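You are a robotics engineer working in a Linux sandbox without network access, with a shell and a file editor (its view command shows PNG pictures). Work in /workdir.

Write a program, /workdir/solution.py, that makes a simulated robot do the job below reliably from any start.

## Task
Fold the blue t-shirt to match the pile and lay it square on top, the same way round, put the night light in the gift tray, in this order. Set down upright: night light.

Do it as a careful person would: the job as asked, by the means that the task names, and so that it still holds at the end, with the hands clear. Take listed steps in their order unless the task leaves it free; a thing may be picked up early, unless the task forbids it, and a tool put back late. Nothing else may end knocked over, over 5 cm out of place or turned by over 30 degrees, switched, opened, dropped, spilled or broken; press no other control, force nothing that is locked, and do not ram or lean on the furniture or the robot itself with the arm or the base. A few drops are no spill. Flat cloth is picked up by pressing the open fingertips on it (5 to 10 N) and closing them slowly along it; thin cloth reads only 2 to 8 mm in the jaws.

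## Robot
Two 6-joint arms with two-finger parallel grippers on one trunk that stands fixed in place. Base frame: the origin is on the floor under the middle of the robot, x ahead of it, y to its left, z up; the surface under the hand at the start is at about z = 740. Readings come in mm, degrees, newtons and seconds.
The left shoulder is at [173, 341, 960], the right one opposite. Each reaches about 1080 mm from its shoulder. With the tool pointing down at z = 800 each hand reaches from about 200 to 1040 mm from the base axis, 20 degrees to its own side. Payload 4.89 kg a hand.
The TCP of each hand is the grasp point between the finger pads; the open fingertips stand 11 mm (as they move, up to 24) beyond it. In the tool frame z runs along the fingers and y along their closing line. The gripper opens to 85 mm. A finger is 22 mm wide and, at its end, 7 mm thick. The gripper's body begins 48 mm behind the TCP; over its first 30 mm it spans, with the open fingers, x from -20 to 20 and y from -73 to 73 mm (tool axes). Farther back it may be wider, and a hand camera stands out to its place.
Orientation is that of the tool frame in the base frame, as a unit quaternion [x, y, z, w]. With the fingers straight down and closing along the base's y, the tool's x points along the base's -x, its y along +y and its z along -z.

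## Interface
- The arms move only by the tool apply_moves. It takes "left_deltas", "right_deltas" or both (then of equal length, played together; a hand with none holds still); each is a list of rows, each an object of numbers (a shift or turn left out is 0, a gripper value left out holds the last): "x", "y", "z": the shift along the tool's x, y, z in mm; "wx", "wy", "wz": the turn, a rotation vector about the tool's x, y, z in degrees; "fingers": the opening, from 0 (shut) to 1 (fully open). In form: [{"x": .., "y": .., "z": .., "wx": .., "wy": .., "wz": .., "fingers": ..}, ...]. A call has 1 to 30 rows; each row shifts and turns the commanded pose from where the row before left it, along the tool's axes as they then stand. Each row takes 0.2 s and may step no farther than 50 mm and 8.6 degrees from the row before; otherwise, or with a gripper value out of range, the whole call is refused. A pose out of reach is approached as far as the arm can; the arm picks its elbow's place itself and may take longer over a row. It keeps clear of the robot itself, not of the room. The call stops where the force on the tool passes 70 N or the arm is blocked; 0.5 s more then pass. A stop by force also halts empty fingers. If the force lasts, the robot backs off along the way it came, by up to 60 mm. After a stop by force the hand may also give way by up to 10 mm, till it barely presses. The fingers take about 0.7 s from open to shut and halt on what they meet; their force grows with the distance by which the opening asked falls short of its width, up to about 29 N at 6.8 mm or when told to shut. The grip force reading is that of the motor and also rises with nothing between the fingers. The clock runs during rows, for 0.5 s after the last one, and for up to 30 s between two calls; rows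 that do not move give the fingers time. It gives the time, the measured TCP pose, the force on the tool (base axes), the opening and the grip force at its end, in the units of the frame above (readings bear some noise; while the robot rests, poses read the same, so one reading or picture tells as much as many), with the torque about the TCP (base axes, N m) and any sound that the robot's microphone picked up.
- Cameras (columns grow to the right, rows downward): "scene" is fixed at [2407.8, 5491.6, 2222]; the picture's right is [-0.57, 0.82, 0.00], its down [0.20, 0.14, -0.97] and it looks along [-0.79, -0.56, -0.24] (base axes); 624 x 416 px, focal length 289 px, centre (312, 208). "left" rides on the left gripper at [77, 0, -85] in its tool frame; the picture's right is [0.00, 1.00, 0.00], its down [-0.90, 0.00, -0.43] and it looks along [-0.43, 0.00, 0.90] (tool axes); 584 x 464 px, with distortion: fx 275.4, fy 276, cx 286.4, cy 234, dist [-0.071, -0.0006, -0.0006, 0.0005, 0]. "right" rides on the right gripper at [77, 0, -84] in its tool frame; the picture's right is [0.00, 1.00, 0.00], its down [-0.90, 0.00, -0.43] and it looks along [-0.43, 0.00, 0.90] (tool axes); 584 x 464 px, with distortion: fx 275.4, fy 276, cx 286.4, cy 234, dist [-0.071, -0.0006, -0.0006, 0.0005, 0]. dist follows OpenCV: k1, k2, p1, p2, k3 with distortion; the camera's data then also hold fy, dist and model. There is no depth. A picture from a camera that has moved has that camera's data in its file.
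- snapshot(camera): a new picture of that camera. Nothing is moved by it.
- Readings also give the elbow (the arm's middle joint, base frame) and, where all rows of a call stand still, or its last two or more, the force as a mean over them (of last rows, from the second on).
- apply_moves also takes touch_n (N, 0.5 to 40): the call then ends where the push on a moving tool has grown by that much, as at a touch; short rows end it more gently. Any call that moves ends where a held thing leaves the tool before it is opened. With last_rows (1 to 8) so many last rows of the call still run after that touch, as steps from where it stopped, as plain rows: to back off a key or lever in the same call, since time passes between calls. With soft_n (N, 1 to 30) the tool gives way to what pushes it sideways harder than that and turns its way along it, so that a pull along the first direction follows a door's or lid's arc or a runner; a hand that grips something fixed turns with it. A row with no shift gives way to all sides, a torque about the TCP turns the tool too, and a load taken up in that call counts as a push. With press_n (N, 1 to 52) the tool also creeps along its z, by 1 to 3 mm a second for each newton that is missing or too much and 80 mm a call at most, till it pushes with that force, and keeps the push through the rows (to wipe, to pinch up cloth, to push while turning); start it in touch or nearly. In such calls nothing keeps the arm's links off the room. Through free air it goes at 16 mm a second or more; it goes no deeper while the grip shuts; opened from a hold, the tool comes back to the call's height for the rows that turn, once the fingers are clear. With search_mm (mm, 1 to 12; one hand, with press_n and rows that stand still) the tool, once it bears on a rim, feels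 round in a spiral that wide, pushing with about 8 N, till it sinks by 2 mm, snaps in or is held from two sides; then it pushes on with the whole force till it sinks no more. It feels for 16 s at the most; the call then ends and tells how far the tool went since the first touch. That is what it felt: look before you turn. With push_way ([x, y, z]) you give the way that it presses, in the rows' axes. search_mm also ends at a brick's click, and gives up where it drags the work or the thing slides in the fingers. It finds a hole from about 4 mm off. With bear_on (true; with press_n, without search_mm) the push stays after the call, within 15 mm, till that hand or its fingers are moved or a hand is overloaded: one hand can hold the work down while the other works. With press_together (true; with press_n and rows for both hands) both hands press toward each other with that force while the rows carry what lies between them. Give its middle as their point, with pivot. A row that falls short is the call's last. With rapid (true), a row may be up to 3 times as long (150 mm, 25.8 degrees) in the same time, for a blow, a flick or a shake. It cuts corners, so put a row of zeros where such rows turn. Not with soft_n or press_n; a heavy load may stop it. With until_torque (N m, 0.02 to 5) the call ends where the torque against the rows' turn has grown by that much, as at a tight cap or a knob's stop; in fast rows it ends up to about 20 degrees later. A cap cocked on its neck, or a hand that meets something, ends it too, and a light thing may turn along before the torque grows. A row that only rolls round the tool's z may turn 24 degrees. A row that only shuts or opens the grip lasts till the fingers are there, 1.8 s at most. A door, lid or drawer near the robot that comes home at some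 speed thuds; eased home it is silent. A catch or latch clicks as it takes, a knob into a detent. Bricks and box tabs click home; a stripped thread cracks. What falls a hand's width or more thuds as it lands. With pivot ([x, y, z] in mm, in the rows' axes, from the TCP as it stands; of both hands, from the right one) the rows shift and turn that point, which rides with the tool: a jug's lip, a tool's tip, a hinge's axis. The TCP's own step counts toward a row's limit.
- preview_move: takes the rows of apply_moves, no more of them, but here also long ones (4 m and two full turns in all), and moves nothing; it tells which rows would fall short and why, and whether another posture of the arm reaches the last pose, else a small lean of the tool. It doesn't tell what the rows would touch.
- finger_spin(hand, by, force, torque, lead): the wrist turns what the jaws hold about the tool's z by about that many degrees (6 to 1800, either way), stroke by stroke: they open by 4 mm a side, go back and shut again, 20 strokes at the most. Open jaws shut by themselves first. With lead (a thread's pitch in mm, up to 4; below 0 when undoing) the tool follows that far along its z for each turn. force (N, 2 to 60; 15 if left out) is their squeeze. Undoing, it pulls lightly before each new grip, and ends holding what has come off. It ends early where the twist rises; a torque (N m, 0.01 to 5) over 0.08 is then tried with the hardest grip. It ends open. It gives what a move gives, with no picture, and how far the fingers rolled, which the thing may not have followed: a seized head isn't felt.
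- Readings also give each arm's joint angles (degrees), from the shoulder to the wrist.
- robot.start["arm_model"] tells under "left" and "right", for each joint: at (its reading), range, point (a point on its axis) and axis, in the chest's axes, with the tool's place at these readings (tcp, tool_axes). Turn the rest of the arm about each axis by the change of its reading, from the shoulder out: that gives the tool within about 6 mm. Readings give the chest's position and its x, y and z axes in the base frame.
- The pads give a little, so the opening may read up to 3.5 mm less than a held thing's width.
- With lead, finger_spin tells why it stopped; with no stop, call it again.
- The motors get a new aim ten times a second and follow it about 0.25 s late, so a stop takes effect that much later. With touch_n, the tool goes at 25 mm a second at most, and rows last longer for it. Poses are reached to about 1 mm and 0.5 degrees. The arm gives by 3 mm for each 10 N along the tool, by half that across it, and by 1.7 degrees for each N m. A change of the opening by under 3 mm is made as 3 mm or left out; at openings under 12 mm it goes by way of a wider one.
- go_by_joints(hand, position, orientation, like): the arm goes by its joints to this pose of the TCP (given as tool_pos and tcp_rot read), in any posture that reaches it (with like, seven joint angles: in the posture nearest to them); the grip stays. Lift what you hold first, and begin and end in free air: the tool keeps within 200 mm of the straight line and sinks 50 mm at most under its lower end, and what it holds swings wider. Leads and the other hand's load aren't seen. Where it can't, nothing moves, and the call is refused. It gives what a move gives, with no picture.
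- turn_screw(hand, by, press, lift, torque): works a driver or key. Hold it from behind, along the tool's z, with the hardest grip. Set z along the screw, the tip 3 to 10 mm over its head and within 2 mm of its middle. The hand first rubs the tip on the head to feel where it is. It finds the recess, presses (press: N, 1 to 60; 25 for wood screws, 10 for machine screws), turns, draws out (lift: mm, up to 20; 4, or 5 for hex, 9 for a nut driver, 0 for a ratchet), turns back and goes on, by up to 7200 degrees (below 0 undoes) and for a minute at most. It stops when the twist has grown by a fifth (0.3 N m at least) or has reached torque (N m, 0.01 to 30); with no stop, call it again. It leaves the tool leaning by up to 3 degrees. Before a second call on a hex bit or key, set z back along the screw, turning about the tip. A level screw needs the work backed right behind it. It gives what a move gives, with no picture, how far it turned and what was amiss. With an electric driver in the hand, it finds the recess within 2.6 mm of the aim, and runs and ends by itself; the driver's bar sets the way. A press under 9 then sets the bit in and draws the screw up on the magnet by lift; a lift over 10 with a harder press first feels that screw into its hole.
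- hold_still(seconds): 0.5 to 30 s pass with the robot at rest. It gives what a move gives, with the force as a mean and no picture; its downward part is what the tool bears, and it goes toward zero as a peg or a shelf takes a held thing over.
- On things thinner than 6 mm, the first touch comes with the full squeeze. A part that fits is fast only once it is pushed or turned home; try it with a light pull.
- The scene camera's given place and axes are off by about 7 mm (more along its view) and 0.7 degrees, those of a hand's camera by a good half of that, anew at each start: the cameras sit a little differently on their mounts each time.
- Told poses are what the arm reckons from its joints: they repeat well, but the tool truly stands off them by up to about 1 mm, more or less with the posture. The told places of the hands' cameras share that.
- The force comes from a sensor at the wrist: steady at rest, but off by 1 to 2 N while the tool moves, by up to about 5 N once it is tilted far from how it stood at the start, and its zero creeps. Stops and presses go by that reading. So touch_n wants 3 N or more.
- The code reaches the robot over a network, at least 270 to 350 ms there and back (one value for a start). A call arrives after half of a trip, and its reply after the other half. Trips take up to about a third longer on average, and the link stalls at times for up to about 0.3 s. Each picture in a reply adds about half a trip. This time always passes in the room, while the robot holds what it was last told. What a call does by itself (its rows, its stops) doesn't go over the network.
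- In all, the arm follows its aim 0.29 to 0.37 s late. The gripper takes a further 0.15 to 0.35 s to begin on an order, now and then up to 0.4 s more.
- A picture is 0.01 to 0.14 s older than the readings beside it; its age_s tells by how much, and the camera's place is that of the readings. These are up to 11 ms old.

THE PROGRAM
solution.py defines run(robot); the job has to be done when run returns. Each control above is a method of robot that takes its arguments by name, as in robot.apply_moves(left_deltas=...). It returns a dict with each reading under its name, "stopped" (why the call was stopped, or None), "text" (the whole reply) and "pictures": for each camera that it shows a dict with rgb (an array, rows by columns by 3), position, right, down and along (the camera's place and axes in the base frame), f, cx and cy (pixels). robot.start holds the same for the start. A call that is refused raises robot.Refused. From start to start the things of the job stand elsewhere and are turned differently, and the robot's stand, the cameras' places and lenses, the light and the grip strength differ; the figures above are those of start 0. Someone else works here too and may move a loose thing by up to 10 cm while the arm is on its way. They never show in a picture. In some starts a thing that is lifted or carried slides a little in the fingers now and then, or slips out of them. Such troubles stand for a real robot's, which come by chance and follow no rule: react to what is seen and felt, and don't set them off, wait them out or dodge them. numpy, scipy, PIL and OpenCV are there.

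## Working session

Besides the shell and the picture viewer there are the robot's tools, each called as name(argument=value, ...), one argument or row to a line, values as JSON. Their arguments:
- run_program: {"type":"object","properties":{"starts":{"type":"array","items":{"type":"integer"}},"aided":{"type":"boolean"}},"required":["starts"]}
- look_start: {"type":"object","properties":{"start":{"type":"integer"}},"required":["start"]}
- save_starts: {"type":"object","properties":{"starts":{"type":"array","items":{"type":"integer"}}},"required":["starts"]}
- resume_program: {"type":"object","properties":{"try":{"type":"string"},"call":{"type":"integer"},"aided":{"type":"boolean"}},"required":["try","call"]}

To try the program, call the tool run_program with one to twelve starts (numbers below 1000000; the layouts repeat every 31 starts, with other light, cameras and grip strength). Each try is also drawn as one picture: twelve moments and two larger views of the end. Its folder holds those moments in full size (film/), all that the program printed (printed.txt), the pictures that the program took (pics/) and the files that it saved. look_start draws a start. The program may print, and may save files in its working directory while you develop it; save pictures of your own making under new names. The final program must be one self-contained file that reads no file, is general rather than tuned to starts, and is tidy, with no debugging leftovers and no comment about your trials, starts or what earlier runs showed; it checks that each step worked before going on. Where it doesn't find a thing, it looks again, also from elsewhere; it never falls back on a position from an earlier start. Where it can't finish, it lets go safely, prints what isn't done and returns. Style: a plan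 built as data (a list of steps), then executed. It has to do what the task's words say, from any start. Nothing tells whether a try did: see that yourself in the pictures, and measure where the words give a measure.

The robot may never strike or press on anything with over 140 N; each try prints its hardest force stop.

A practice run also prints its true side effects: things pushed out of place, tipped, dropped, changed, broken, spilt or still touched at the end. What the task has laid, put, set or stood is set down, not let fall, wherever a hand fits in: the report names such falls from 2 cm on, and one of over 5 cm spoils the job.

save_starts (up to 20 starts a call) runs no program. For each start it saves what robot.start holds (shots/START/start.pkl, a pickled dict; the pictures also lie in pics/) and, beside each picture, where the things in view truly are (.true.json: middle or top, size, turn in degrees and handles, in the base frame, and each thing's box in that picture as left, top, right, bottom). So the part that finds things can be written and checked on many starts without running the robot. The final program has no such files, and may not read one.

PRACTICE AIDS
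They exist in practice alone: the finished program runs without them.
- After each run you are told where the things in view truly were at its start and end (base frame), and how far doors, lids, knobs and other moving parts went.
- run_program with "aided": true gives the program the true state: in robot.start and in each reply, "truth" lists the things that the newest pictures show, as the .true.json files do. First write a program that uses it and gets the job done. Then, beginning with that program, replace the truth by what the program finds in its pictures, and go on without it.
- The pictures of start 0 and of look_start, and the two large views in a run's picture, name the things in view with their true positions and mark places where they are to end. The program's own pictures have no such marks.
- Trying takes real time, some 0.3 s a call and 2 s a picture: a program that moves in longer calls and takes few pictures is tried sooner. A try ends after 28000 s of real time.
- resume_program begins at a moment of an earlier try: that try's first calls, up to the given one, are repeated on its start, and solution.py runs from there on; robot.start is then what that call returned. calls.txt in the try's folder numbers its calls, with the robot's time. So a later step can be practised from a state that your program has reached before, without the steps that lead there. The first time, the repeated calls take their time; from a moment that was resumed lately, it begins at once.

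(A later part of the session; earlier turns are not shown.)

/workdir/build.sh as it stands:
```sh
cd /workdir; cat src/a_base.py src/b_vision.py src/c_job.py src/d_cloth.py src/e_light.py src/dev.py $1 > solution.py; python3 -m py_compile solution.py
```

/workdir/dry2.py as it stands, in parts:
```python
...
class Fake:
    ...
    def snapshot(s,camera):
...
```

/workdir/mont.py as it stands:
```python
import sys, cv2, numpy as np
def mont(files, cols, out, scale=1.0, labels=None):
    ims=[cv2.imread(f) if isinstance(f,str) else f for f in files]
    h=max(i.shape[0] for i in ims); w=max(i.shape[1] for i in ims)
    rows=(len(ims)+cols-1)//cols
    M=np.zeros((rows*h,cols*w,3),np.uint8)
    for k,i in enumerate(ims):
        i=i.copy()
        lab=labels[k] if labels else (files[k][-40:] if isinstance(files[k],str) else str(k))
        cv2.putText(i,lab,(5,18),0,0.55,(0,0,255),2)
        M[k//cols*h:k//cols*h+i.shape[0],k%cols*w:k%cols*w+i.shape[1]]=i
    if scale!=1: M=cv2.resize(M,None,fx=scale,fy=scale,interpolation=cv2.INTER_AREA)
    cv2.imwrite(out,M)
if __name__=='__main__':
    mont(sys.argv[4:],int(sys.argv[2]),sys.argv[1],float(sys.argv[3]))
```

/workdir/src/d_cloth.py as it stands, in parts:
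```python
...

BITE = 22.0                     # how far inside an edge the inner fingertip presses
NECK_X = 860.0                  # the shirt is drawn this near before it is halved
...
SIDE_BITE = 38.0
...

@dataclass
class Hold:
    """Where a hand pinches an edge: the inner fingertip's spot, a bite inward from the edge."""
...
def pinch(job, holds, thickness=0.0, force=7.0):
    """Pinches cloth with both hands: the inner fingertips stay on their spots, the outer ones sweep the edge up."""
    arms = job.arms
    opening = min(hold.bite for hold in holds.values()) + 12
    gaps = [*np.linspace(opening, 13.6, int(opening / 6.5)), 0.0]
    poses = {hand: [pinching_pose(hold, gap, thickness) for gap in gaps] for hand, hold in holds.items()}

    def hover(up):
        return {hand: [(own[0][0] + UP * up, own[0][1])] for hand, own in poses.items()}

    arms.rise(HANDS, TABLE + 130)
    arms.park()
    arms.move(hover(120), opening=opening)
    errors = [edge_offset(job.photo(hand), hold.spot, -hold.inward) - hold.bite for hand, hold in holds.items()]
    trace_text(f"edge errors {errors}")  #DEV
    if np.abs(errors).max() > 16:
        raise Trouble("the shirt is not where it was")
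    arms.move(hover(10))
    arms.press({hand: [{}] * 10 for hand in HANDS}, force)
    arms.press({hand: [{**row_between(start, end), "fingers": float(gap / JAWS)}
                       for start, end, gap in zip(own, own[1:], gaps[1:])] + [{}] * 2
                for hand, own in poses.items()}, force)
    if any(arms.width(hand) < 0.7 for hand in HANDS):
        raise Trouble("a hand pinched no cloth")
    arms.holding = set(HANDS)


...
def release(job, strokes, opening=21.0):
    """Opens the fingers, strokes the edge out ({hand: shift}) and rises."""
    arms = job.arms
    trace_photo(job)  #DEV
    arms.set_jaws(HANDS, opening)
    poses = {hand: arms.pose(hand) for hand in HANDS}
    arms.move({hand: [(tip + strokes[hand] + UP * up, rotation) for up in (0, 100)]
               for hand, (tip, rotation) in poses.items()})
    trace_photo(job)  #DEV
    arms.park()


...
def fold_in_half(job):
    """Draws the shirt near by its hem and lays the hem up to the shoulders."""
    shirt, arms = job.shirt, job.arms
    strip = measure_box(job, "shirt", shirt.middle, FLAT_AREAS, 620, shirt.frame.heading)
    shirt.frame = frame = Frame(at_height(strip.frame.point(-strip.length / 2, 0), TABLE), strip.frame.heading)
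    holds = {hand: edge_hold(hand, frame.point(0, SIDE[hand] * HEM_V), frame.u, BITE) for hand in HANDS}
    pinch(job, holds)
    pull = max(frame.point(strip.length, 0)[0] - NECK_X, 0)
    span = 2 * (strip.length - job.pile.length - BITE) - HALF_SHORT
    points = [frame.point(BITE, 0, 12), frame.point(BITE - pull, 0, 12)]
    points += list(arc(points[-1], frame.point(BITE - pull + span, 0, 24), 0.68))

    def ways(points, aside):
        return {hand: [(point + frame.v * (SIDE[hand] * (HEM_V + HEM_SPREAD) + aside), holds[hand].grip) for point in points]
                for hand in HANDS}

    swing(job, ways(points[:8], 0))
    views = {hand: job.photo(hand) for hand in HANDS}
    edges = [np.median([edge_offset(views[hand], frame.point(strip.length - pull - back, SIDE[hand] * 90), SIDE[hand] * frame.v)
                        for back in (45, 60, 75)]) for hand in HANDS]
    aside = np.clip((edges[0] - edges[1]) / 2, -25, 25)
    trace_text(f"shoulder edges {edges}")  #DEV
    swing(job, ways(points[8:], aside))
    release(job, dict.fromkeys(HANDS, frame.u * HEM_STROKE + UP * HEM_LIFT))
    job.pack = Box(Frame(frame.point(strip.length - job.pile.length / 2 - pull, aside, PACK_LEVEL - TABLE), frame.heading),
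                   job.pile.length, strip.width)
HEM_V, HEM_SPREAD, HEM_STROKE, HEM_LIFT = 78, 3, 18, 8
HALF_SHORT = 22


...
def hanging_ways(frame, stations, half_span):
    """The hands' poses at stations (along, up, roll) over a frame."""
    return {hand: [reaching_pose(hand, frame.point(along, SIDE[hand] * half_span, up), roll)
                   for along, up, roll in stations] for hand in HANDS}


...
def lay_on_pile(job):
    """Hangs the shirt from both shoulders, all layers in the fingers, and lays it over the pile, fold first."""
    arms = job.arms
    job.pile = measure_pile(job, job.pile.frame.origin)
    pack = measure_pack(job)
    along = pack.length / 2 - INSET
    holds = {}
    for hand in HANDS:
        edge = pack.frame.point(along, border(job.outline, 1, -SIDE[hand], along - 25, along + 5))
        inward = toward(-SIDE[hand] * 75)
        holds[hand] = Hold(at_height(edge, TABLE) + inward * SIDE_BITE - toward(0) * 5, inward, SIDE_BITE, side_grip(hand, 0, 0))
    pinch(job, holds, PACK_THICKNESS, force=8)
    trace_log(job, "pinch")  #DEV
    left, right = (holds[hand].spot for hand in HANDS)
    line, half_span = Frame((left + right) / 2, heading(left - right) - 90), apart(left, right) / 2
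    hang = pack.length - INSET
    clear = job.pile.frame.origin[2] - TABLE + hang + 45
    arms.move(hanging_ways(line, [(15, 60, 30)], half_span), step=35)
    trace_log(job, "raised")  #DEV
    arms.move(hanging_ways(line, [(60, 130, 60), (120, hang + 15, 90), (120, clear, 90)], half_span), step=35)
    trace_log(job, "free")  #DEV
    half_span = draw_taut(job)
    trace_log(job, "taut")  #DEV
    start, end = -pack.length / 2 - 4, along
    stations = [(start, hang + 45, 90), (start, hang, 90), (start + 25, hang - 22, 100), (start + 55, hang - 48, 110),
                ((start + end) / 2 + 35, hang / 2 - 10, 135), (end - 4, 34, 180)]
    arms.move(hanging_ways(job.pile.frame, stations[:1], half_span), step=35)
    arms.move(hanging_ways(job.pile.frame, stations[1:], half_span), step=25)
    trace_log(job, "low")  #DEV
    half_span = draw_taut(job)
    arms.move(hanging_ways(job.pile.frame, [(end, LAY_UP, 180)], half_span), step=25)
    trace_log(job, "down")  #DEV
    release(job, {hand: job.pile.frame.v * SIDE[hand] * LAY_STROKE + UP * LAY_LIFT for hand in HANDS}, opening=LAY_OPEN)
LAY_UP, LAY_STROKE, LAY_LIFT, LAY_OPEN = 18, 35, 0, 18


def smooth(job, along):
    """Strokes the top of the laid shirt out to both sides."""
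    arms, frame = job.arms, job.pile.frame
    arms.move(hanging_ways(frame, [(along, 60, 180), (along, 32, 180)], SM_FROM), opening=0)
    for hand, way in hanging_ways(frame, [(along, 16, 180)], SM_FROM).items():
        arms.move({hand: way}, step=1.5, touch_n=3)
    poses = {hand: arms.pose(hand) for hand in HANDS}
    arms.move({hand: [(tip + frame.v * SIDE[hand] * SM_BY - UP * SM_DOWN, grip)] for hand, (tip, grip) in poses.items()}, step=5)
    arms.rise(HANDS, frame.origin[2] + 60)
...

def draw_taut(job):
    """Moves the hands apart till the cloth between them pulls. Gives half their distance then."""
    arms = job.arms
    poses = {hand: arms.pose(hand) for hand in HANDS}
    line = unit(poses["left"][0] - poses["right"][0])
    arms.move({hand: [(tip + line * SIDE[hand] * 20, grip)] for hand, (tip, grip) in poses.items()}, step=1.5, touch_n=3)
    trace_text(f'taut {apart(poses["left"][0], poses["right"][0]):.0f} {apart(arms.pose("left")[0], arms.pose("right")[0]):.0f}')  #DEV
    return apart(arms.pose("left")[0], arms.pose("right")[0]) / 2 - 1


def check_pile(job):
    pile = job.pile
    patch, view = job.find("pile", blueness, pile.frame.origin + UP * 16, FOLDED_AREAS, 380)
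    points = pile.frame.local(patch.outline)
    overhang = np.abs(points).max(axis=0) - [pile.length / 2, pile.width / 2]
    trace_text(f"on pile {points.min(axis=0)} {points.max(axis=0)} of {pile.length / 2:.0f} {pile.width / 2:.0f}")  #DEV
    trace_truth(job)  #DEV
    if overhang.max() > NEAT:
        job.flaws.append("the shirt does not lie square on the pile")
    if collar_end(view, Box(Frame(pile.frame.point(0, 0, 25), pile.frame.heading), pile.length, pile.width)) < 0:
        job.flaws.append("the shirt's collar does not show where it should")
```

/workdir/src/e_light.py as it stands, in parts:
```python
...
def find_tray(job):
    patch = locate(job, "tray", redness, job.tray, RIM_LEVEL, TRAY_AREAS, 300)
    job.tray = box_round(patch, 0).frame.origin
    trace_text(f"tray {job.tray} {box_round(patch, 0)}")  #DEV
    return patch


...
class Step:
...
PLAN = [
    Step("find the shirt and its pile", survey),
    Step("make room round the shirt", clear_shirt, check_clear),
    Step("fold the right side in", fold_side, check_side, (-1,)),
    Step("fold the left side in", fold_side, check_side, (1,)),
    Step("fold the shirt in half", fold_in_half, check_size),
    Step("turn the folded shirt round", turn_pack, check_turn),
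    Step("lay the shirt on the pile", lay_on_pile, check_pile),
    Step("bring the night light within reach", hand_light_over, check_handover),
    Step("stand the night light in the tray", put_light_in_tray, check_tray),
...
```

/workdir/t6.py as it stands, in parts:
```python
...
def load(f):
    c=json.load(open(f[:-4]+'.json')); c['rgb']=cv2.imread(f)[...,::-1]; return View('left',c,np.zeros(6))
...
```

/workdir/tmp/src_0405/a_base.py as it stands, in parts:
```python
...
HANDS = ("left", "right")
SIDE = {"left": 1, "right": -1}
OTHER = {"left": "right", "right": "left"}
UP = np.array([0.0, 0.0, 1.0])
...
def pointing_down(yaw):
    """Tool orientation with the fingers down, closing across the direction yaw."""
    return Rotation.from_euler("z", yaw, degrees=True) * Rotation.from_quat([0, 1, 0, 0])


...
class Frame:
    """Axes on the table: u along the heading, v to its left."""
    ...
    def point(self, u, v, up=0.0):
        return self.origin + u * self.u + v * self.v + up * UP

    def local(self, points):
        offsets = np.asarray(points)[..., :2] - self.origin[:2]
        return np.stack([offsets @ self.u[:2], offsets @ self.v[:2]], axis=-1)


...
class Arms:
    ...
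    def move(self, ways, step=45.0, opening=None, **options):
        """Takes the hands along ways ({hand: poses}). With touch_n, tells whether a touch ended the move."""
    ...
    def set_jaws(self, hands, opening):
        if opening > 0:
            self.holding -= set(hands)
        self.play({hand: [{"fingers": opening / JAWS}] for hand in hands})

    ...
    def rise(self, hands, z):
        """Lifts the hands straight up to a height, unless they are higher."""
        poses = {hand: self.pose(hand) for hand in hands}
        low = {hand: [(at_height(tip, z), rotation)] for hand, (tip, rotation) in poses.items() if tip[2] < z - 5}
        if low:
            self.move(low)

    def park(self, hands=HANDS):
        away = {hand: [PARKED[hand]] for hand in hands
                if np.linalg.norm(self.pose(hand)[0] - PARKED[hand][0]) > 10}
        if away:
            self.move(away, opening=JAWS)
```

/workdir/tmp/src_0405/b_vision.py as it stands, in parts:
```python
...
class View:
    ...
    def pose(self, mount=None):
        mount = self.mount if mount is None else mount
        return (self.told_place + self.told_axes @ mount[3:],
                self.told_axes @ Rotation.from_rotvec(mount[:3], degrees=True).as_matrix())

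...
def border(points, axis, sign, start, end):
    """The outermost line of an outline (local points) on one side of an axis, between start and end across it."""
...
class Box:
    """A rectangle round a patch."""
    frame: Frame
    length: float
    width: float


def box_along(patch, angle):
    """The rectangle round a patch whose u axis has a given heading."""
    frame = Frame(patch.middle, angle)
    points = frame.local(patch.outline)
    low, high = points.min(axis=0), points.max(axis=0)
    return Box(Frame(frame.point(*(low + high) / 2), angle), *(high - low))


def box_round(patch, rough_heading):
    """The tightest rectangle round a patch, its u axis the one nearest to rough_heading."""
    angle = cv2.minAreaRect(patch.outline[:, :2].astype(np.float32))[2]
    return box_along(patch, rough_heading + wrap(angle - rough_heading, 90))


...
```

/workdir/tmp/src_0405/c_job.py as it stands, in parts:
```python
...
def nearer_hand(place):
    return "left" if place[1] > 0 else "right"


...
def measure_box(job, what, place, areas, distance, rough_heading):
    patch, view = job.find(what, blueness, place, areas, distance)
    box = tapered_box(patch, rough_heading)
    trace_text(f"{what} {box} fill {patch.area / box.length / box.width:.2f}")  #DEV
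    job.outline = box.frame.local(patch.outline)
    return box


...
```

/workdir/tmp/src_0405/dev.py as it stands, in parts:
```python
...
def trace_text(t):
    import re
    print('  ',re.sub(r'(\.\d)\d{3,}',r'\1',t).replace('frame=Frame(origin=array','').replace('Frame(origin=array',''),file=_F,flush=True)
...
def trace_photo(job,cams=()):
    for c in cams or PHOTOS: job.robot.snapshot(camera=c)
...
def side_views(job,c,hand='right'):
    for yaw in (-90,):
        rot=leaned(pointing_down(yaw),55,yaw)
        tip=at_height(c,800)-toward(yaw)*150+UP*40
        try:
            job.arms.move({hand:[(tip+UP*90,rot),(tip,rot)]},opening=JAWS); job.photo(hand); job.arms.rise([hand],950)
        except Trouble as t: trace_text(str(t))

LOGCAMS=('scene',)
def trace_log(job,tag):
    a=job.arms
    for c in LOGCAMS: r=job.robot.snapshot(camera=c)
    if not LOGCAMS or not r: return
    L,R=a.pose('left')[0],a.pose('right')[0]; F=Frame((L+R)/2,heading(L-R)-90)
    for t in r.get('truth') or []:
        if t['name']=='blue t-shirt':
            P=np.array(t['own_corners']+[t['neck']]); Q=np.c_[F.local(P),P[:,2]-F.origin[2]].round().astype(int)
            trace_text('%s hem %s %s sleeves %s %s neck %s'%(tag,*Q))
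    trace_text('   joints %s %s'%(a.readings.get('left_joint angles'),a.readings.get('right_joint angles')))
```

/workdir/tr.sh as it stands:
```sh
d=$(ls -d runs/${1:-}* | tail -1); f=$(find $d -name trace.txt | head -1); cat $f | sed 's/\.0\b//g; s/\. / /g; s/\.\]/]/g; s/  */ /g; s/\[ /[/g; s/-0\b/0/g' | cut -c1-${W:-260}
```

View /workdir/tmp/m1.png

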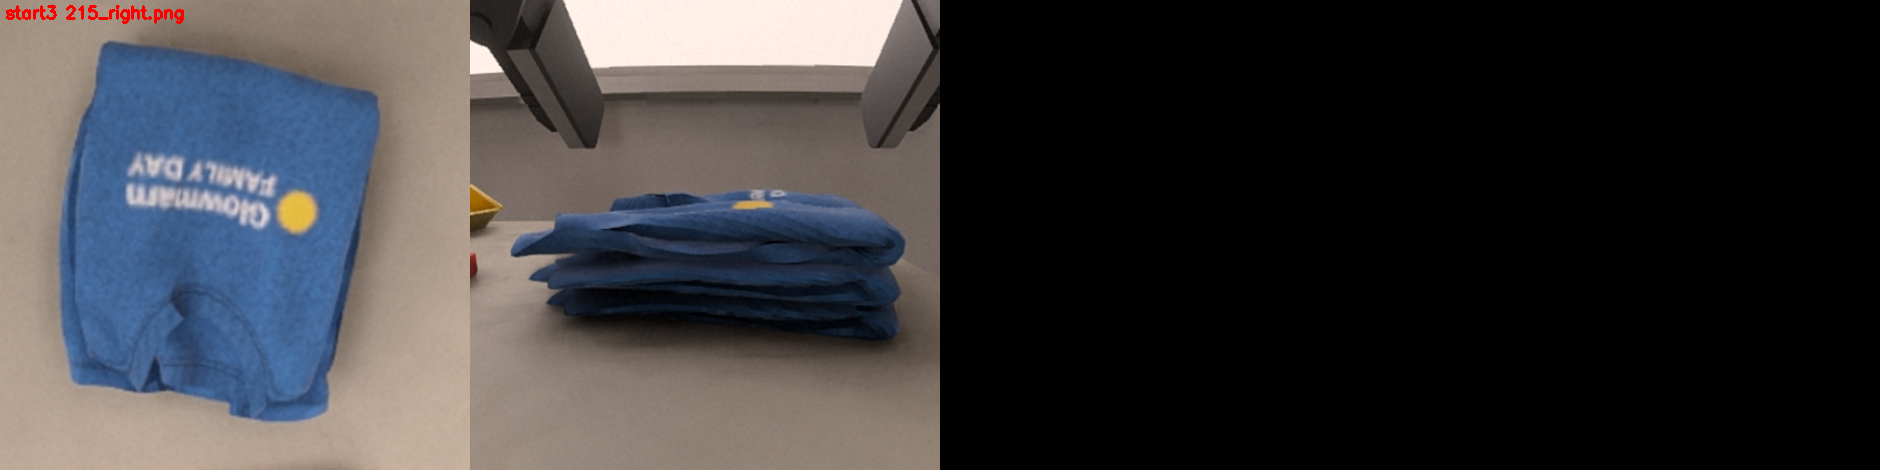

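```bash
cd /workdir; python3 - <<'E'
p='src/b_vision.py'; s=open(p).read()
s=s.replace('''    """A rectangle round a patch."""
    frame: Frame
    length: float
    width: float
''','''    """A rectangle round a patch, and the patch's outline in its frame."""
    frame: Frame
    length: float
    width: float
    outline: np.ndarray = None
''')
s=s.replace('''    return Box(Frame(frame.point(*(low + high) / 2), angle), *(high - low))''','''    return Box(Frame(frame.point(*(low + high) / 2), angle), *(high - low), points - (low + high) / 2)''')
open(p,'w').write(s)
p='src/c_job.py'; s=open(p).read()
s=s.replace('''    trace_text(f"{what} {box} fill {patch.area / box.length / box.width:.2f}")  #DEV
    job.outline = box.frame.local(patch.outline)
''','''    trace_text(f"{what} {box.frame} {box.length:.0f} x {box.width:.0f} fill {patch.area / box.length / box.width:.2f}")  #DEV
''')
open(p,'w').write(s)
p='src/e_light.py'; s=open(p).read()
s=s.replace('{box_round(patch, 0)}','{box_round(patch, 0).frame.heading:.0f}')
s=s.replace('''    Step("lay the shirt on the pile", lay_on_pile, check_pile),
''','''    Step("lay the shirt on the pile", lay_on_pile),
    Step("smooth the shirt", smooth, check_pile),
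''')
open(p,'w').write(s)
p='src/d_cloth.py'; s=open(p).read()
old=s[s.index('BITE = 22.0'):s.index('@dataclass\nclass Hold')]
s=s.replace(old,'''BITE, SIDE_BITE = 22.0, 38.0    # how far inside an edge the inner fingertip presses, on flat and on folded cloth
PACK_THICKNESS = 8.5            # of the folded shirt under a fingertip
NECK_X = 860.0                  # the shirt is drawn this near before it is halved
TUCK = 2.0                      # each side is folded this far inside the pile's width
HEM_HOLD = 78.0                 # from the middle of the hem to where it is held
FOLD_ROUNDING = 18.0            # the length of cloth that a fold's rounding takes up
INSET = 54.0                    # from the collar end to where the folded shirt is held by its sides
NEAT = 25.0                     # how far size and edges may differ from the pile's


''')
s=s.replace("HEM_V, HEM_SPREAD, HEM_STROKE, HEM_LIFT = 78, 3, 18, 8\nHALF_SHORT = 22\n","")
s=s.replace("SIDE[hand] * HEM_V)","SIDE[hand] * HEM_HOLD)").replace("(HEM_V + HEM_SPREAD)","(HEM_HOLD + 3)").replace("- HALF_SHORT","- FOLD_ROUNDING").replace("frame.u * HEM_STROKE + UP * HEM_LIFT","frame.u * 18 + UP * 8")
s=s.replace("border(job.outline,","border(pack.outline,")
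s=s.replace("start, end = -pack.length / 2 - 4, along","start, end = -pack.length / 2 - 11, along - 7")
s=s.replace("[(end, LAY_UP, 180)]","[(end, 20, 180)]")
s=s.replace('''* LAY_STROKE + UP * LAY_LIFT for hand in HANDS}, opening=LAY_OPEN)
LAY_UP, LAY_STROKE, LAY_LIFT, LAY_OPEN = 18, 35, 0, 18''','''* 35 for hand in HANDS}, opening=18)''')
old=s[s.index('def smooth('):s.index('def draw_taut(')]
s=s.replace(old,'')
s=s.replace('def check_pile(job):','''def smooth(job):
    """Strokes the top of the laid shirt out to both sides of the collar, and pats its fold flat."""
    arms, frame = job.arms, job.pile.frame
    arms.move(hanging_ways(frame, [(60, 110, 180), (60, 30, 180)], 52), opening=0)
    for hand, way in hanging_ways(frame, [(60, 15, 180)], 52).items():
        arms.move({hand: way}, step=1.5, touch_n=3)
    poses = {hand: arms.pose(hand) for hand in HANDS}
    arms.move({hand: [(tip + frame.v * SIDE[hand] * 20 - UP * 1.5, grip)] for hand, (tip, grip) in poses.items()}, step=5)
    arms.rise(HANDS, frame.origin[2] + 100)
    hand, grip = nearer_hand(frame.origin), pointing_down(frame.heading)
    arms.park([OTHER[hand]])
    for across in (-38, 38):
        arms.move({hand: [(frame.point(-65, across, up), grip) for up in (70, 22)]}, opening=70)
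        arms.move({hand: [(frame.point(-65, across, 4), grip)]}, step=2, touch_n=5)
        arms.rise([hand], frame.origin[2] + 70)


def check_pile(job):''')
s=s.replace('''    arms.move(hanging_ways(job.pile.frame, stations[:1], half_span), step=35)
''','''    arms.move(hanging_ways(job.pile.frame, stations[:1], half_span), step=35)
    trace_log(job, "over")  #DEV
''')
s=s.replace('''    trace_photo(job)  #DEV
    arms.set_jaws(HANDS, opening)''','''    arms.set_jaws(HANDS, opening)''').replace('''    trace_photo(job)  #DEV
    arms.park()''','''    arms.park()''')
open(p,'w').write(s)
p='src/dev.py'; s=open(p).read()
s=s.replace("    for c in LOGCAMS: r=job.robot.snapshot(camera=c)\n    if not LOGCAMS or not r: return","    r=None\n    for c in LOGS.get(tag,()): r=job.robot.snapshot(camera=c)\n    if not r: return").replace("LOGCAMS=('scene',)","LOGS={}")
s=s.replace("    trace_text('   joints","    0 and trace_text('   joints")
open(p,'w').write(s)
E
cat > x8.py <<'E'
LOGS={'raised':('left','right'),'taut':('left','right'),'over':('left','right')}
_cp=check_pile
def _chk(job): _cp(job); side_views(job,job.pile.frame.origin)
[s for s in PLAN if s.check is check_pile][0].check=_chk
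E
bash build.sh; tail -22 dry2.py; python3 dry2.py 1 12 5 0 6 2>&1 | tail -20; grep short tmp/drytrace.txt | tail
```

```text
        r=np.random.default_rng(n); d=np.array([r.uniform(-25,25),r.uniform(-35,35),0])
        for k in('shirt','pile','tray'): L[k]=Frame(L[k].origin+d+np.array([*r.uniform(-10,10,2),0]),L[k].heading+r.uniform(-5,5))
        L['light']=L['light']+d
    return L
level_of=lambda *a:775.
collar_end=lambda v,b:1 if abs(wrap(b.frame.heading))<90 else -1
fit_mounts=lambda *a:({h:np.zeros(6) for h in HANDS},1)
_perform=perform
def perform(job,step):
    F=job.robot; chk=step.check
    def check(job,*a):
        if step.act is fold_side: F.stage=1 if a[0]<0 else 2
        if step.act in(fold_in_half,turn_pack): F.stage=3; F.pack=job.pack.frame
        if step.act is lay_on_pile: F.stage=4
        if chk: chk(job,*a)
    return _perform(job,Step(step.name,step.act,check,step.arguments))
ATTEMPTS=1
_gap=gap_between_arms
def gap_between_arms(p):
    g=_gap(p); R.worst[0]=min(R.worst[0],g); return g
for n in map(int,sys.argv[1:]):
    R=Fake(layout(n)); print(n,end=' ',flush=True); t=_time.time(); run(R); print('     gap %.0f t %.0f calls %d cpu %.0f'%(R.worst[0],R.t,R.calls,_time.time()-t),{h:np.round(v) for h,v in R.jr.items()})
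1 Done.
     gap 64 t 328 calls 120 cpu 15 {'left': array([-149.,   86.]), 'right': array([-126.,  121.])}
12 Done.
     gap 64 t 321 calls 118 cpu 13 {'left': array([-142.,   86.]), 'right': array([-132.,  119.])}
5 Done.
     gap 64 t 316 calls 118 cpu 12 {'left': array([-144.,   86.]), 'right': array([-131.,  126.])}
0 Done.
     gap 64 t 327 calls 122 cpu 14 {'left': array([-161.,  106.]), 'right': array([-116.,  132.])}
6 Done.
     gap 64 t 321 calls 120 cpu 13 {'left': array([-143.,   50.]), 'right': array([-129.,  121.])}
   left short 0.0 inward -98 lean 50.0
   left short 0.0 inward -78 lean 53.0
   left short 0.0 inward -85 lean 51.0
   left short 0.0 inward -52 lean 65.0
   left short 0.0 inward -52 lean 61.0
   left short 0.0 inward -52 lean 61.0
   left short 0.0 inward -105 lean 44.0
   left short 0.0 inward -93 lean 49.0
   left short 0.0 inward -93 lean 49.0
   left short 0.0 inward -93 lean 50.0
```

```bash
cd /workdir; bash build.sh x8.py; nproc
```

```text
2
```

run_program(
  starts=[0,1,2,4,5,6,9,10,11,12,13,14],
  aided=true,
)

```text
start 0: the program ran to its end; ended at 393 s after 181 calls; force stops 0; side effects: none; picture: runs/026_start0/film.png
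truly, at the start (base frame, mm): blue t-shirt middle [727.0, 82.0, 742.0], its own corners (two of the hem, then the upper outer ends) [[469.0, -103.0, 742.0], [466.0, 262.0, 743.0], [852.0, 357.0, 743.0], [856.0, -191.0, 743.0]], the middle of its top edge [951.0, 84.0, 742.0], 100% lying open; night light middle [779.0, 488.0, 768.0], turned -94.0 degrees; works tray top [816.0, -315.0, 744.0], turned -102.0 degrees; folded blue t-shirt middle [588.0, -352.0, 771.0], turned -92.0 degrees; folded blue t-shirt middle [585.0, -362.0, 750.0], turned -95.0 degrees
truly, at the end (base frame, mm): blue t-shirt middle [574.0, -357.0, 793.0], its own corners (two of the hem, then the upper outer ends) [[696.0, -323.0, 791.0], [689.0, -400.0, 791.0], [556.0, -315.0, 787.0], [569.0, -410.0, 801.0]], the middle of its top edge [658.0, -352.0, 787.0], 28% lying open; night light middle [817.0, -315.0, 772.0], turned -95.0 degrees; works tray top [816.0, -315.0, 744.0], turned -102.0 degrees; folded blue t-shirt middle [588.0, -352.0, 771.0], turned -92.0 degrees; folded blue t-shirt middle [585.0, -362.0, 750.0], turned -95.0 degrees
Done.

start 1: the program ran to its end; ended at 404 s after 182 calls; force stops 0; side effects: none; picture: runs/026_start1/film.png
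truly, at the start (base frame, mm): blue t-shirt middle [787.0, -47.0, 742.0], its own corners (two of the hem, then the upper outer ends) [[531.0, -235.0, 742.0], [524.0, 130.0, 742.0], [908.0, 230.0, 743.0], [920.0, -319.0, 743.0]], the middle of its top edge [1011.0, -42.0, 742.0], 100% lying open; night light middle [810.0, 433.0, 768.0], turned 26.0 degrees; works tray top [937.0, -509.0, 744.0], turned -96.0 degrees; folded blue t-shirt middle [641.0, -539.0, 771.0], turned -92.0 degrees; folded blue t-shirt middle [639.0, -550.0, 750.0], turned -94.0 degrees
truly, at the end (base frame, mm): blue t-shirt middle [629.0, -549.0, 793.0], its own corners (two of the hem, then the upper outer ends) [[760.0, -499.0, 787.0], [742.0, -596.0, 797.0], [621.0, -508.0, 786.0], [618.0, -597.0, 794.0]], the middle of its top edge [736.0, -557.0, 794.0], 27% lying open; night light middle [937.0, -509.0, 772.0], turned 27.0 degrees; works tray top [937.0, -509.0, 744.0], turned -96.0 degrees; folded blue t-shirt middle [641.0, -539.0, 771.0], turned -92.0 degrees; folded blue t-shirt middle [639.0, -549.0, 750.0], turned -94.0 degrees
Done.

start 2: the program ran to its end; ended at 397 s after 182 calls; force stops 0; side effects: none; picture: runs/026_start2/film.png
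truly, at the start (base frame, mm): blue t-shirt middle [685.0, 33.0, 742.0], its own corners (two of the hem, then the upper outer ends) [[429.0, -155.0, 742.0], [422.0, 210.0, 742.0], [806.0, 310.0, 743.0], [818.0, -239.0, 743.0]], the middle of its top edge [909.0, 38.0, 742.0], 100% lying open; night light middle [786.0, 386.0, 768.0], turned -89.0 degrees; works tray top [848.0, -423.0, 744.0], turned -58.0 degrees; folded blue t-shirt middle [579.0, -359.0, 771.0], turned -78.0 degrees; gift tray middle [848.0, -423.0, 751.0], turned -58.0 degrees
truly, at the end (base frame, mm): blue t-shirt middle [568.0, -362.0, 794.0], its own corners (two of the hem, then the upper outer ends) [[685.0, -313.0, 795.0], [694.0, -378.0, 797.0], [547.0, -327.0, 786.0], [564.0, -401.0, 793.0]], the middle of its top edge [674.0, -339.0, 795.0], 26% lying open; night light middle [848.0, -421.0, 772.0], turned -89.0 degrees; works tray top [848.0, -423.0, 744.0], turned -58.0 degrees; folded blue t-shirt middle [579.0, -359.0, 771.0], turned -78.0 degrees; folded blue t-shirt middle [581.0, -360.0, 750.0], turned -81.0 degrees
Done.

start 4: the program ran to its end; ended at 381 s after 179 calls; force stops 0; side effects: none; picture: runs/026_start4/film.png
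truly, at the start (base frame, mm): blue t-shirt middle [734.0, 32.0, 742.0], its own corners (two of the hem, then the upper outer ends) [[482.0, -160.0, 742.0], [467.0, 204.0, 742.0], [850.0, 311.0, 743.0], [872.0, -237.0, 743.0]], the middle of its top edge [958.0, 41.0, 742.0], 100% lying open; night light middle [689.0, 375.0, 768.0], turned 62.0 degrees; works tray top [928.0, -358.0, 744.0], turned -86.0 degrees; folded blue t-shirt middle [644.0, -423.0, 771.0], turned -87.0 degrees; folded blue t-shirt middle [643.0, -430.0, 750.0], turned -90.0 degrees; gift tray middle [928.0, -358.0, 751.0], turned -86.0 degrees
truly, at the end (base frame, mm): blue t-shirt middle [632.0, -426.0, 794.0], its own corners (two of the hem, then the upper outer ends) [[763.0, -380.0, 791.0], [751.0, -459.0, 799.0], [621.0, -380.0, 799.0], [627.0, -470.0, 797.0]], the middle of its top edge [737.0, -415.0, 802.0], 26% lying open; night light middle [929.0, -357.0, 772.0], turned 62.0 degrees; works tray top [928.0, -358.0, 744.0], turned -86.0 degrees; folded blue t-shirt middle [644.0, -423.0, 771.0], turned -87.0 degrees; folded blue t-shirt middle [643.0, -430.0, 750.0], turned -90.0 degrees
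Done.

start 5: the program ran to its end; ended at 382 s after 180 calls; force stops 0; side effects: none; picture: runs/026_start5/film.png
truly, at the start (base frame, mm): blue t-shirt middle [811.0, -106.0, 742.0], its own corners (two of the hem, then the upper outer ends) [[543.0, -276.0, 742.0], [560.0, 88.0, 742.0], [950.0, 163.0, 743.0], [925.0, -386.0, 743.0]], the middle of its top edge [1035.0, -116.0, 742.0], 100% lying open; night light middle [704.0, 344.0, 768.0], turned 112.0 degrees; works tray top [915.0, -491.0, 744.0], turned -104.0 degrees; folded blue t-shirt middle [669.0, -496.0, 771.0], turned -85.0 degrees; folded blue t-shirt middle [671.0, -501.0, 750.0], turned -87.0 degrees; gift tray middle [915.0, -491.0, 751.0], turned -104.0 degrees
truly, at the end (base frame, mm): blue t-shirt middle [654.0, -503.0, 793.0], its own corners (two of the hem, then the upper outer ends) [[770.0, -450.0, 796.0], [783.0, -541.0, 791.0], [655.0, -458.0, 786.0], [656.0, -548.0, 794.0]], the middle of its top edge [765.0, -492.0, 789.0], 27% lying open; night light middle [917.0, -490.0, 772.0], turned 112.0 degrees; works tray top [915.0, -491.0, 744.0], turned -104.0 degrees; folded blue t-shirt middle [669.0, -495.0, 771.0], turned -85.0 degrees; folded blue t-shirt middle [671.0, -500.0, 750.0], turned -87.0 degrees
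Done.

start 6: the program ran to its end; ended at 411 s after 192 calls; force stops 0; side effects: none; picture: runs/026_start6/film.png
truly, at the start (base frame, mm): blue t-shirt middle [723.0, -110.0, 742.0], its own corners (two of the hem, then the upper outer ends) [[458.0, -285.0, 742.0], [469.0, 79.0, 742.0], [858.0, 160.0, 743.0], [842.0, -388.0, 743.0]], the middle of its top edge [947.0, -117.0, 742.0], 100% lying open; night light middle [575.0, 305.0, 768.0], turned -136.0 degrees; works tray top [915.0, -491.0, 744.0], turned -114.0 degrees; folded blue t-shirt middle [567.0, -495.0, 771.0], turned -91.0 degrees; gift tray middle [915.0, -491.0, 751.0], turned -114.0 degrees
truly, at the end (base frame, mm): blue t-shirt middle [558.0, -497.0, 793.0], its own corners (two of the hem, then the upper outer ends) [[686.0, -457.0, 797.0], [682.0, -547.0, 796.0], [563.0, -438.0, 796.0], [562.0, -551.0, 795.0]], the middle of its top edge [667.0, -505.0, 790.0], 27% lying open; night light middle [916.0, -490.0, 772.0], turned -136.0 degrees; works tray top [915.0, -491.0, 744.0], turned -114.0 degrees; folded blue t-shirt middle [567.0, -495.0, 771.0], turned -91.0 degrees; folded blue t-shirt middle [564.0, -505.0, 750.0], turned -94.0 degrees
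smooth the shirt: stopped in row 2 (right hand): the held thing left the tool; the commanded pose is now the measured one
Done.

start 9: the program ran to its end; ended at 395 s after 182 calls; force stops 0; side effects: none; picture: runs/026_start9/film.png
truly, at the start (base frame, mm): blue t-shirt middle [714.0, 53.0, 742.0], its own corners (two of the hem, then the upper outer ends) [[460.0, -137.0, 742.0], [449.0, 227.0, 742.0], [832.0, 331.0, 743.0], [849.0, -217.0, 743.0]], the middle of its top edge [938.0, 60.0, 742.0], 100% lying open; night light middle [652.0, 459.0, 768.0], turned 1.0 degrees; works tray top [832.0, -439.0, 744.0], turned -107.0 degrees; folded blue t-shirt middle [600.0, -412.0, 771.0], turned -89.0 degrees; folded blue t-shirt middle [597.0, -420.0, 750.0], turned -91.0 degrees
truly, at the end (base frame, mm): blue t-shirt middle [589.0, -413.0, 793.0], its own corners (two of the hem, then the upper outer ends) [[719.0, -371.0, 791.0], [707.0, -441.0, 793.0], [574.0, -368.0, 799.0], [580.0, -472.0, 798.0]], the middle of its top edge [698.0, -415.0, 787.0], 27% lying open; night light middle [834.0, -438.0, 772.0], turned 2.0 degrees; works tray top [832.0, -439.0, 744.0], turned -107.0 degrees; folded blue t-shirt middle [600.0, -412.0, 771.0], turned -89.0 degrees; folded blue t-shirt middle [597.0, -420.0, 750.0], turned -91.0 degrees
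Done.

start 10: the program ran to its end; ended at 382 s after 177 calls; force stops 0; side effects: none; picture: runs/026_start10/film.png
truly, at the start (base frame, mm): blue t-shirt middle [729.0, -74.0, 742.0], its own corners (two of the hem, then the upper outer ends) [[476.0, -266.0, 742.0], [463.0, 98.0, 742.0], [845.0, 205.0, 743.0], [866.0, -343.0, 743.0]], the middle of its top edge [953.0, -65.0, 742.0], 100% lying open; night light middle [829.0, 359.0, 768.0], turned -75.0 degrees; works tray top [940.0, -431.0, 744.0], turned -76.0 degrees; folded blue t-shirt middle [638.0, -433.0, 771.0], turned -80.0 degrees; folded blue t-shirt middle [640.0, -435.0, 750.0], turned -83.0 degrees; gift tray middle [940.0, -431.0, 751.0], turned -76.0 degrees
truly, at the end (base frame, mm): blue t-shirt middle [630.0, -455.0, 792.0], its own corners (two of the hem, then the upper outer ends) [[747.0, -405.0, 792.0], [753.0, -482.0, 798.0], [616.0, -416.0, 786.0], [631.0, -503.0, 801.0]], the middle of its top edge [738.0, -446.0, 787.0], 27% lying open; night light middle [944.0, -428.0, 772.0], turned -76.0 degrees; works tray top [940.0, -431.0, 744.0], turned -76.0 degrees; folded blue t-shirt middle [638.0, -434.0, 771.0], turned -80.0 degrees; folded blue t-shirt middle [641.0, -436.0, 750.0], turned -83.0 degrees
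Done.

start 11: the program ran to its end; ended at 402 s after 182 calls; force stops 0; side effects: none; picture: runs/026_start11/film.png
truly, at the start (base frame, mm): blue t-shirt middle [688.0, -4.0, 742.0], its own corners (two of the hem, then the upper outer ends) [[445.0, -208.0, 742.0], [414.0, 155.0, 742.0], [791.0, 280.0, 742.0], [838.0, -267.0, 742.0]], the middle of its top edge [911.0, 15.0, 742.0], 100% lying open; night light middle [731.0, 354.0, 768.0], turned 180.0 degrees; folded blue t-shirt middle [584.0, -461.0, 771.0], turned -92.0 degrees; folded blue t-shirt middle [581.0, -471.0, 750.0], turned -94.0 degrees; gift tray middle [865.0, -432.0, 751.0], turned -85.0 degrees
truly, at the end (base frame, mm): blue t-shirt middle [567.0, -467.0, 794.0], its own corners (two of the hem, then the upper outer ends) [[697.0, -439.0, 799.0], [685.0, -525.0, 797.0], [546.0, -420.0, 787.0], [551.0, -517.0, 803.0]], the middle of its top edge [678.0, -474.0, 788.0], 26% lying open; night light middle [867.0, -430.0, 772.0], turned -179.0 degrees; works tray top [865.0, -432.0, 744.0], turned -85.0 degrees; folded blue t-shirt middle [584.0, -461.0, 771.0], turned -92.0 degrees; folded blue t-shirt middle [581.0, -471.0, 750.0], turned -94.0 degrees
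Done.

start 12: the program ran to its end; ended at 116 s after 52 calls; force stops 0; side effects: none; picture: runs/026_start12/film.png
truly, at the start (base frame, mm): blue t-shirt middle [790.0, -120.0, 742.0], its own corners (two of the hem, then the upper outer ends) [[538.0, -312.0, 742.0], [523.0, 52.0, 742.0], [906.0, 160.0, 743.0], [928.0, -389.0, 743.0]], the middle of its top edge [1014.0, -111.0, 742.0], 100% lying open; works tray top [881.0, -533.0, 744.0], turned -71.0 degrees; folded blue t-shirt middle [615.0, -566.0, 771.0], turned -90.0 degrees; folded blue t-shirt middle [613.0, -575.0, 750.0], turned -92.0 degrees
truly, at the end (base frame, mm): blue t-shirt middle [790.0, -120.0, 742.0], its own corners (two of the hem, then the upper outer ends) [[538.0, -312.0, 742.0], [523.0, 52.0, 742.0], [906.0, 160.0, 743.0], [928.0, -389.0, 743.0]], the middle of its top edge [1014.0, -111.0, 742.0], 100% lying open; night light middle [917.0, 305.0, 768.0], turned -77.0 degrees; works tray top [881.0, -533.0, 744.0], turned -71.0 degrees; gift tray middle [881.0, -533.0, 751.0], turned -71.0 degrees; folded blue t-shirt middle [615.0, -566.0, 771.0], turned -90.0 degrees; folded blue t-shirt middle [613.0, -575.0, 750.0], turned -92.0 degrees
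fold the right side in: stopped in row 17 (left hand): the arm was blocked (arm near the other arm); the commanded pose is now the measured one
fold the right side in: a hand fell short of its aim
Not done: fold the right side in (a hand fell short of its aim); fold the left side in; fold the shirt in half; turn the folded shirt round; lay the shirt on the pile; smooth the shirt; bring the night light within reach; stand the night light in the tray

start 13: the program ran to its end; ended at 421 s after 195 calls; force stops 0; side effects: none; picture: runs/026_start13/film.png
truly, at the start (base frame, mm): blue t-shirt middle [730.0, -19.0, 742.0], its own corners (two of the hem, then the upper outer ends) [[482.0, -217.0, 742.0], [460.0, 148.0, 743.0], [836.0, 260.0, 746.0], [873.0, -285.0, 743.0]], the middle of its top edge [953.0, -5.0, 742.0], 100% lying open; night light middle [854.0, 271.0, 768.0], turned 152.0 degrees; works tray top [880.0, -491.0, 744.0], turned -70.0 degrees; folded blue t-shirt middle [639.0, -472.0, 771.0], turned -94.0 degrees; folded blue t-shirt middle [636.0, -484.0, 750.0], turned -97.0 degrees; gift tray middle [880.0, -491.0, 751.0], turned -70.0 degrees
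truly, at the end (base frame, mm): blue t-shirt middle [625.0, -484.0, 792.0], its own corners (two of the hem, then the upper outer ends) [[753.0, -447.0, 792.0], [744.0, -529.0, 796.0], [638.0, -432.0, 796.0], [627.0, -544.0, 797.0]], the middle of its top edge [736.0, -492.0, 790.0], 27% lying open; night light middle [880.0, -488.0, 772.0], turned 152.0 degrees; works tray top [880.0, -491.0, 744.0], turned -70.0 degrees; folded blue t-shirt middle [639.0, -472.0, 771.0], turned -94.0 degrees; folded blue t-shirt middle [636.0, -484.0, 750.0], turned -97.0 degrees
Done.

start 14: the program ran to its end; ended at 399 s after 182 calls; force stops 0; side effects: none; picture: runs/026_start14/film.png
truly, at the start (base frame, mm): blue t-shirt middle [745.0, 7.0, 742.0], its own corners (two of the hem, then the upper outer ends) [[503.0, -199.0, 742.0], [470.0, 164.0, 742.0], [846.0, 292.0, 743.0], [897.0, -255.0, 743.0]], the middle of its top edge [968.0, 27.0, 742.0], 100% lying open; night light middle [725.0, 463.0, 768.0], turned 36.0 degrees; works tray top [877.0, -459.0, 744.0], turned -110.0 degrees; folded blue t-shirt middle [639.0, -487.0, 771.0], turned -87.0 degrees; folded blue t-shirt middle [638.0, -494.0, 750.0], turned -90.0 degrees; gift tray middle [877.0, -459.0, 751.0], turned -110.0 degrees
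truly, at the end (base frame, mm): blue t-shirt middle [623.0, -493.0, 792.0], its own corners (two of the hem, then the upper outer ends) [[755.0, -429.0, 792.0], [745.0, -515.0, 792.0], [608.0, -447.0, 790.0], [627.0, -545.0, 795.0]], the middle of its top edge [736.0, -486.0, 789.0], 28% lying open; night light middle [879.0, -456.0, 772.0], turned 37.0 degrees; works tray top [877.0, -459.0, 744.0], turned -110.0 degrees; folded blue t-shirt middle [639.0, -487.0, 771.0], turned -87.0 degrees; folded blue t-shirt middle [638.0, -493.0, 750.0], turned -90.0 degrees
Done.
```

```bash
cd /workdir; cat > fin.py <<'E'
"""python3 fin.py RUN [top|side]: the check_pile picture (and side view) of each start, found via the trace"""
import sys,glob,cv2,json,numpy as np
from mont import mont
ims=[];lab=[];mode=sys.argv[2] if len(sys.argv)>2 else 'top'
for d in sorted(glob.glob('runs/%s*'%sys.argv[1]),key=lambda d:int(d.split('start')[-1])):
    fs=[f for f in sorted(glob.glob(d+'/pics/*right.png'))]
    J=[json.load(open(f[:-4]+'.json')) for f in fs]
    side=[k for k,j in enumerate(J) if j['along'][1]<-0.8 and j['position'][2]<930 and abs(j['along'][0])<.05]
    if not side: continue
    k=side[-1]
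    if mode=='top': ims.append(cv2.resize(cv2.imread(fs[k-1])[40:290,170:420],(470,470),interpolation=cv2.INTER_CUBIC))
    else: ims.append(cv2.resize(cv2.rotate(cv2.imread(fs[k])[100:330,115:495],cv2.ROTATE_180),(470,284),interpolation=cv2.INTER_CUBIC))
    lab.append(d.split('_')[-1]+' '+fs[k-1].split('/')[-1])
mont(ims,4,'tmp/m1.png',1,labels=lab)
E
python3 fin.py 026; for s in 0 1 2 4 5 6 9 10 11 13 14; do echo "== $s" $(W=330 bash tr.sh 026_start$s/ | grep -E "^ (folded shirt|taut [0-9]|on pile)" | tail -4| sed 's/folded shirt//; s/heading=//'); grep -o "top_z': [0-9]*" runs/026_start$s/trace.txt | tail -1; done
```

```text
== 0 ([742.5, 71.1, 754 ]), 176.5) 245 x 213 fill 0.93 taut 138 167 taut 167 172 on pile [-116.7 -113.7] [119.7 114.4] of 120 109
top_z': 814
== 1 ([751.5, -47.1, 754 ]), 176.1) 245 x 209 fill 0.93 taut 133 151 taut 148 160 on pile [-114 -115] [117 105.4] of 120 108
top_z': 813
== 2 ([749.1, 41.6, 754 ]), 175) 244 x 203 fill 0.95 taut 128 151 taut 150 157 on pile [-112.9 -111.5] [120.5 112.8] of 120 109
top_z': 815
== 4 ([747.9, 38 , 754 ]), 175.5) 248 x 202 fill 0.93 taut 126 151 taut 150 155 on pile [-114.7 -107.6] [121.3 107.7] of 120 108
top_z': 816
== 5 ([740.3, -112.1, 754 ]), -176.7) 246 x 213 fill 0.91 taut 137 167 taut 164 169 on pile [-122.9 -115.4] [115.6 102.4] of 120 109
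top_z': 816
== 6 ([742.5, -111 , 754 ]), -176.6) 241 x 202 fill 0.95 taut 126 146 taut 142 153 on pile [-112.1 -101.5] [121.9 109.3] of 120 108
top_z': 812
== 9 ([742.7, 61.2, 754 ]), 175.9) 243 x 208 fill 0.94 taut 133 152 taut 151 157 on pile [-111.8 -106.5] [122.2 112.5] of 119 108
top_z': 814
== 10 ([736.9, -67 , 754 ]), 175.6) 243 x 207 fill 0.94 taut 129 153 taut 149 155 on pile [-114.4 -124.8] [123.6 99.3] of 120 109
top_z': 814
== 11 ([746.7, 3.4, 754 ]), 175.4) 244 x 205 fill 0.93 taut 127 150 taut 148 153 on pile [-117.8 -108.8] [117.6 104.4] of 120 108
top_z': 816
== 13 ([741 , 0.5, 754 ]), 176.4) 243 x 208 fill 0.93 taut 128 153 taut 153 158 on pile [-118.4 -114.3] [116.1 100.1] of 120 108
top_z': 811
== 14 ([751.2, 0.3, 754 ]), 176.5) 242 x 209 fill 0.94 taut 133 160 taut 157 161 on pile [-123.2 -110.7] [121.5 110.4] of 120 109
top_z': 813
```

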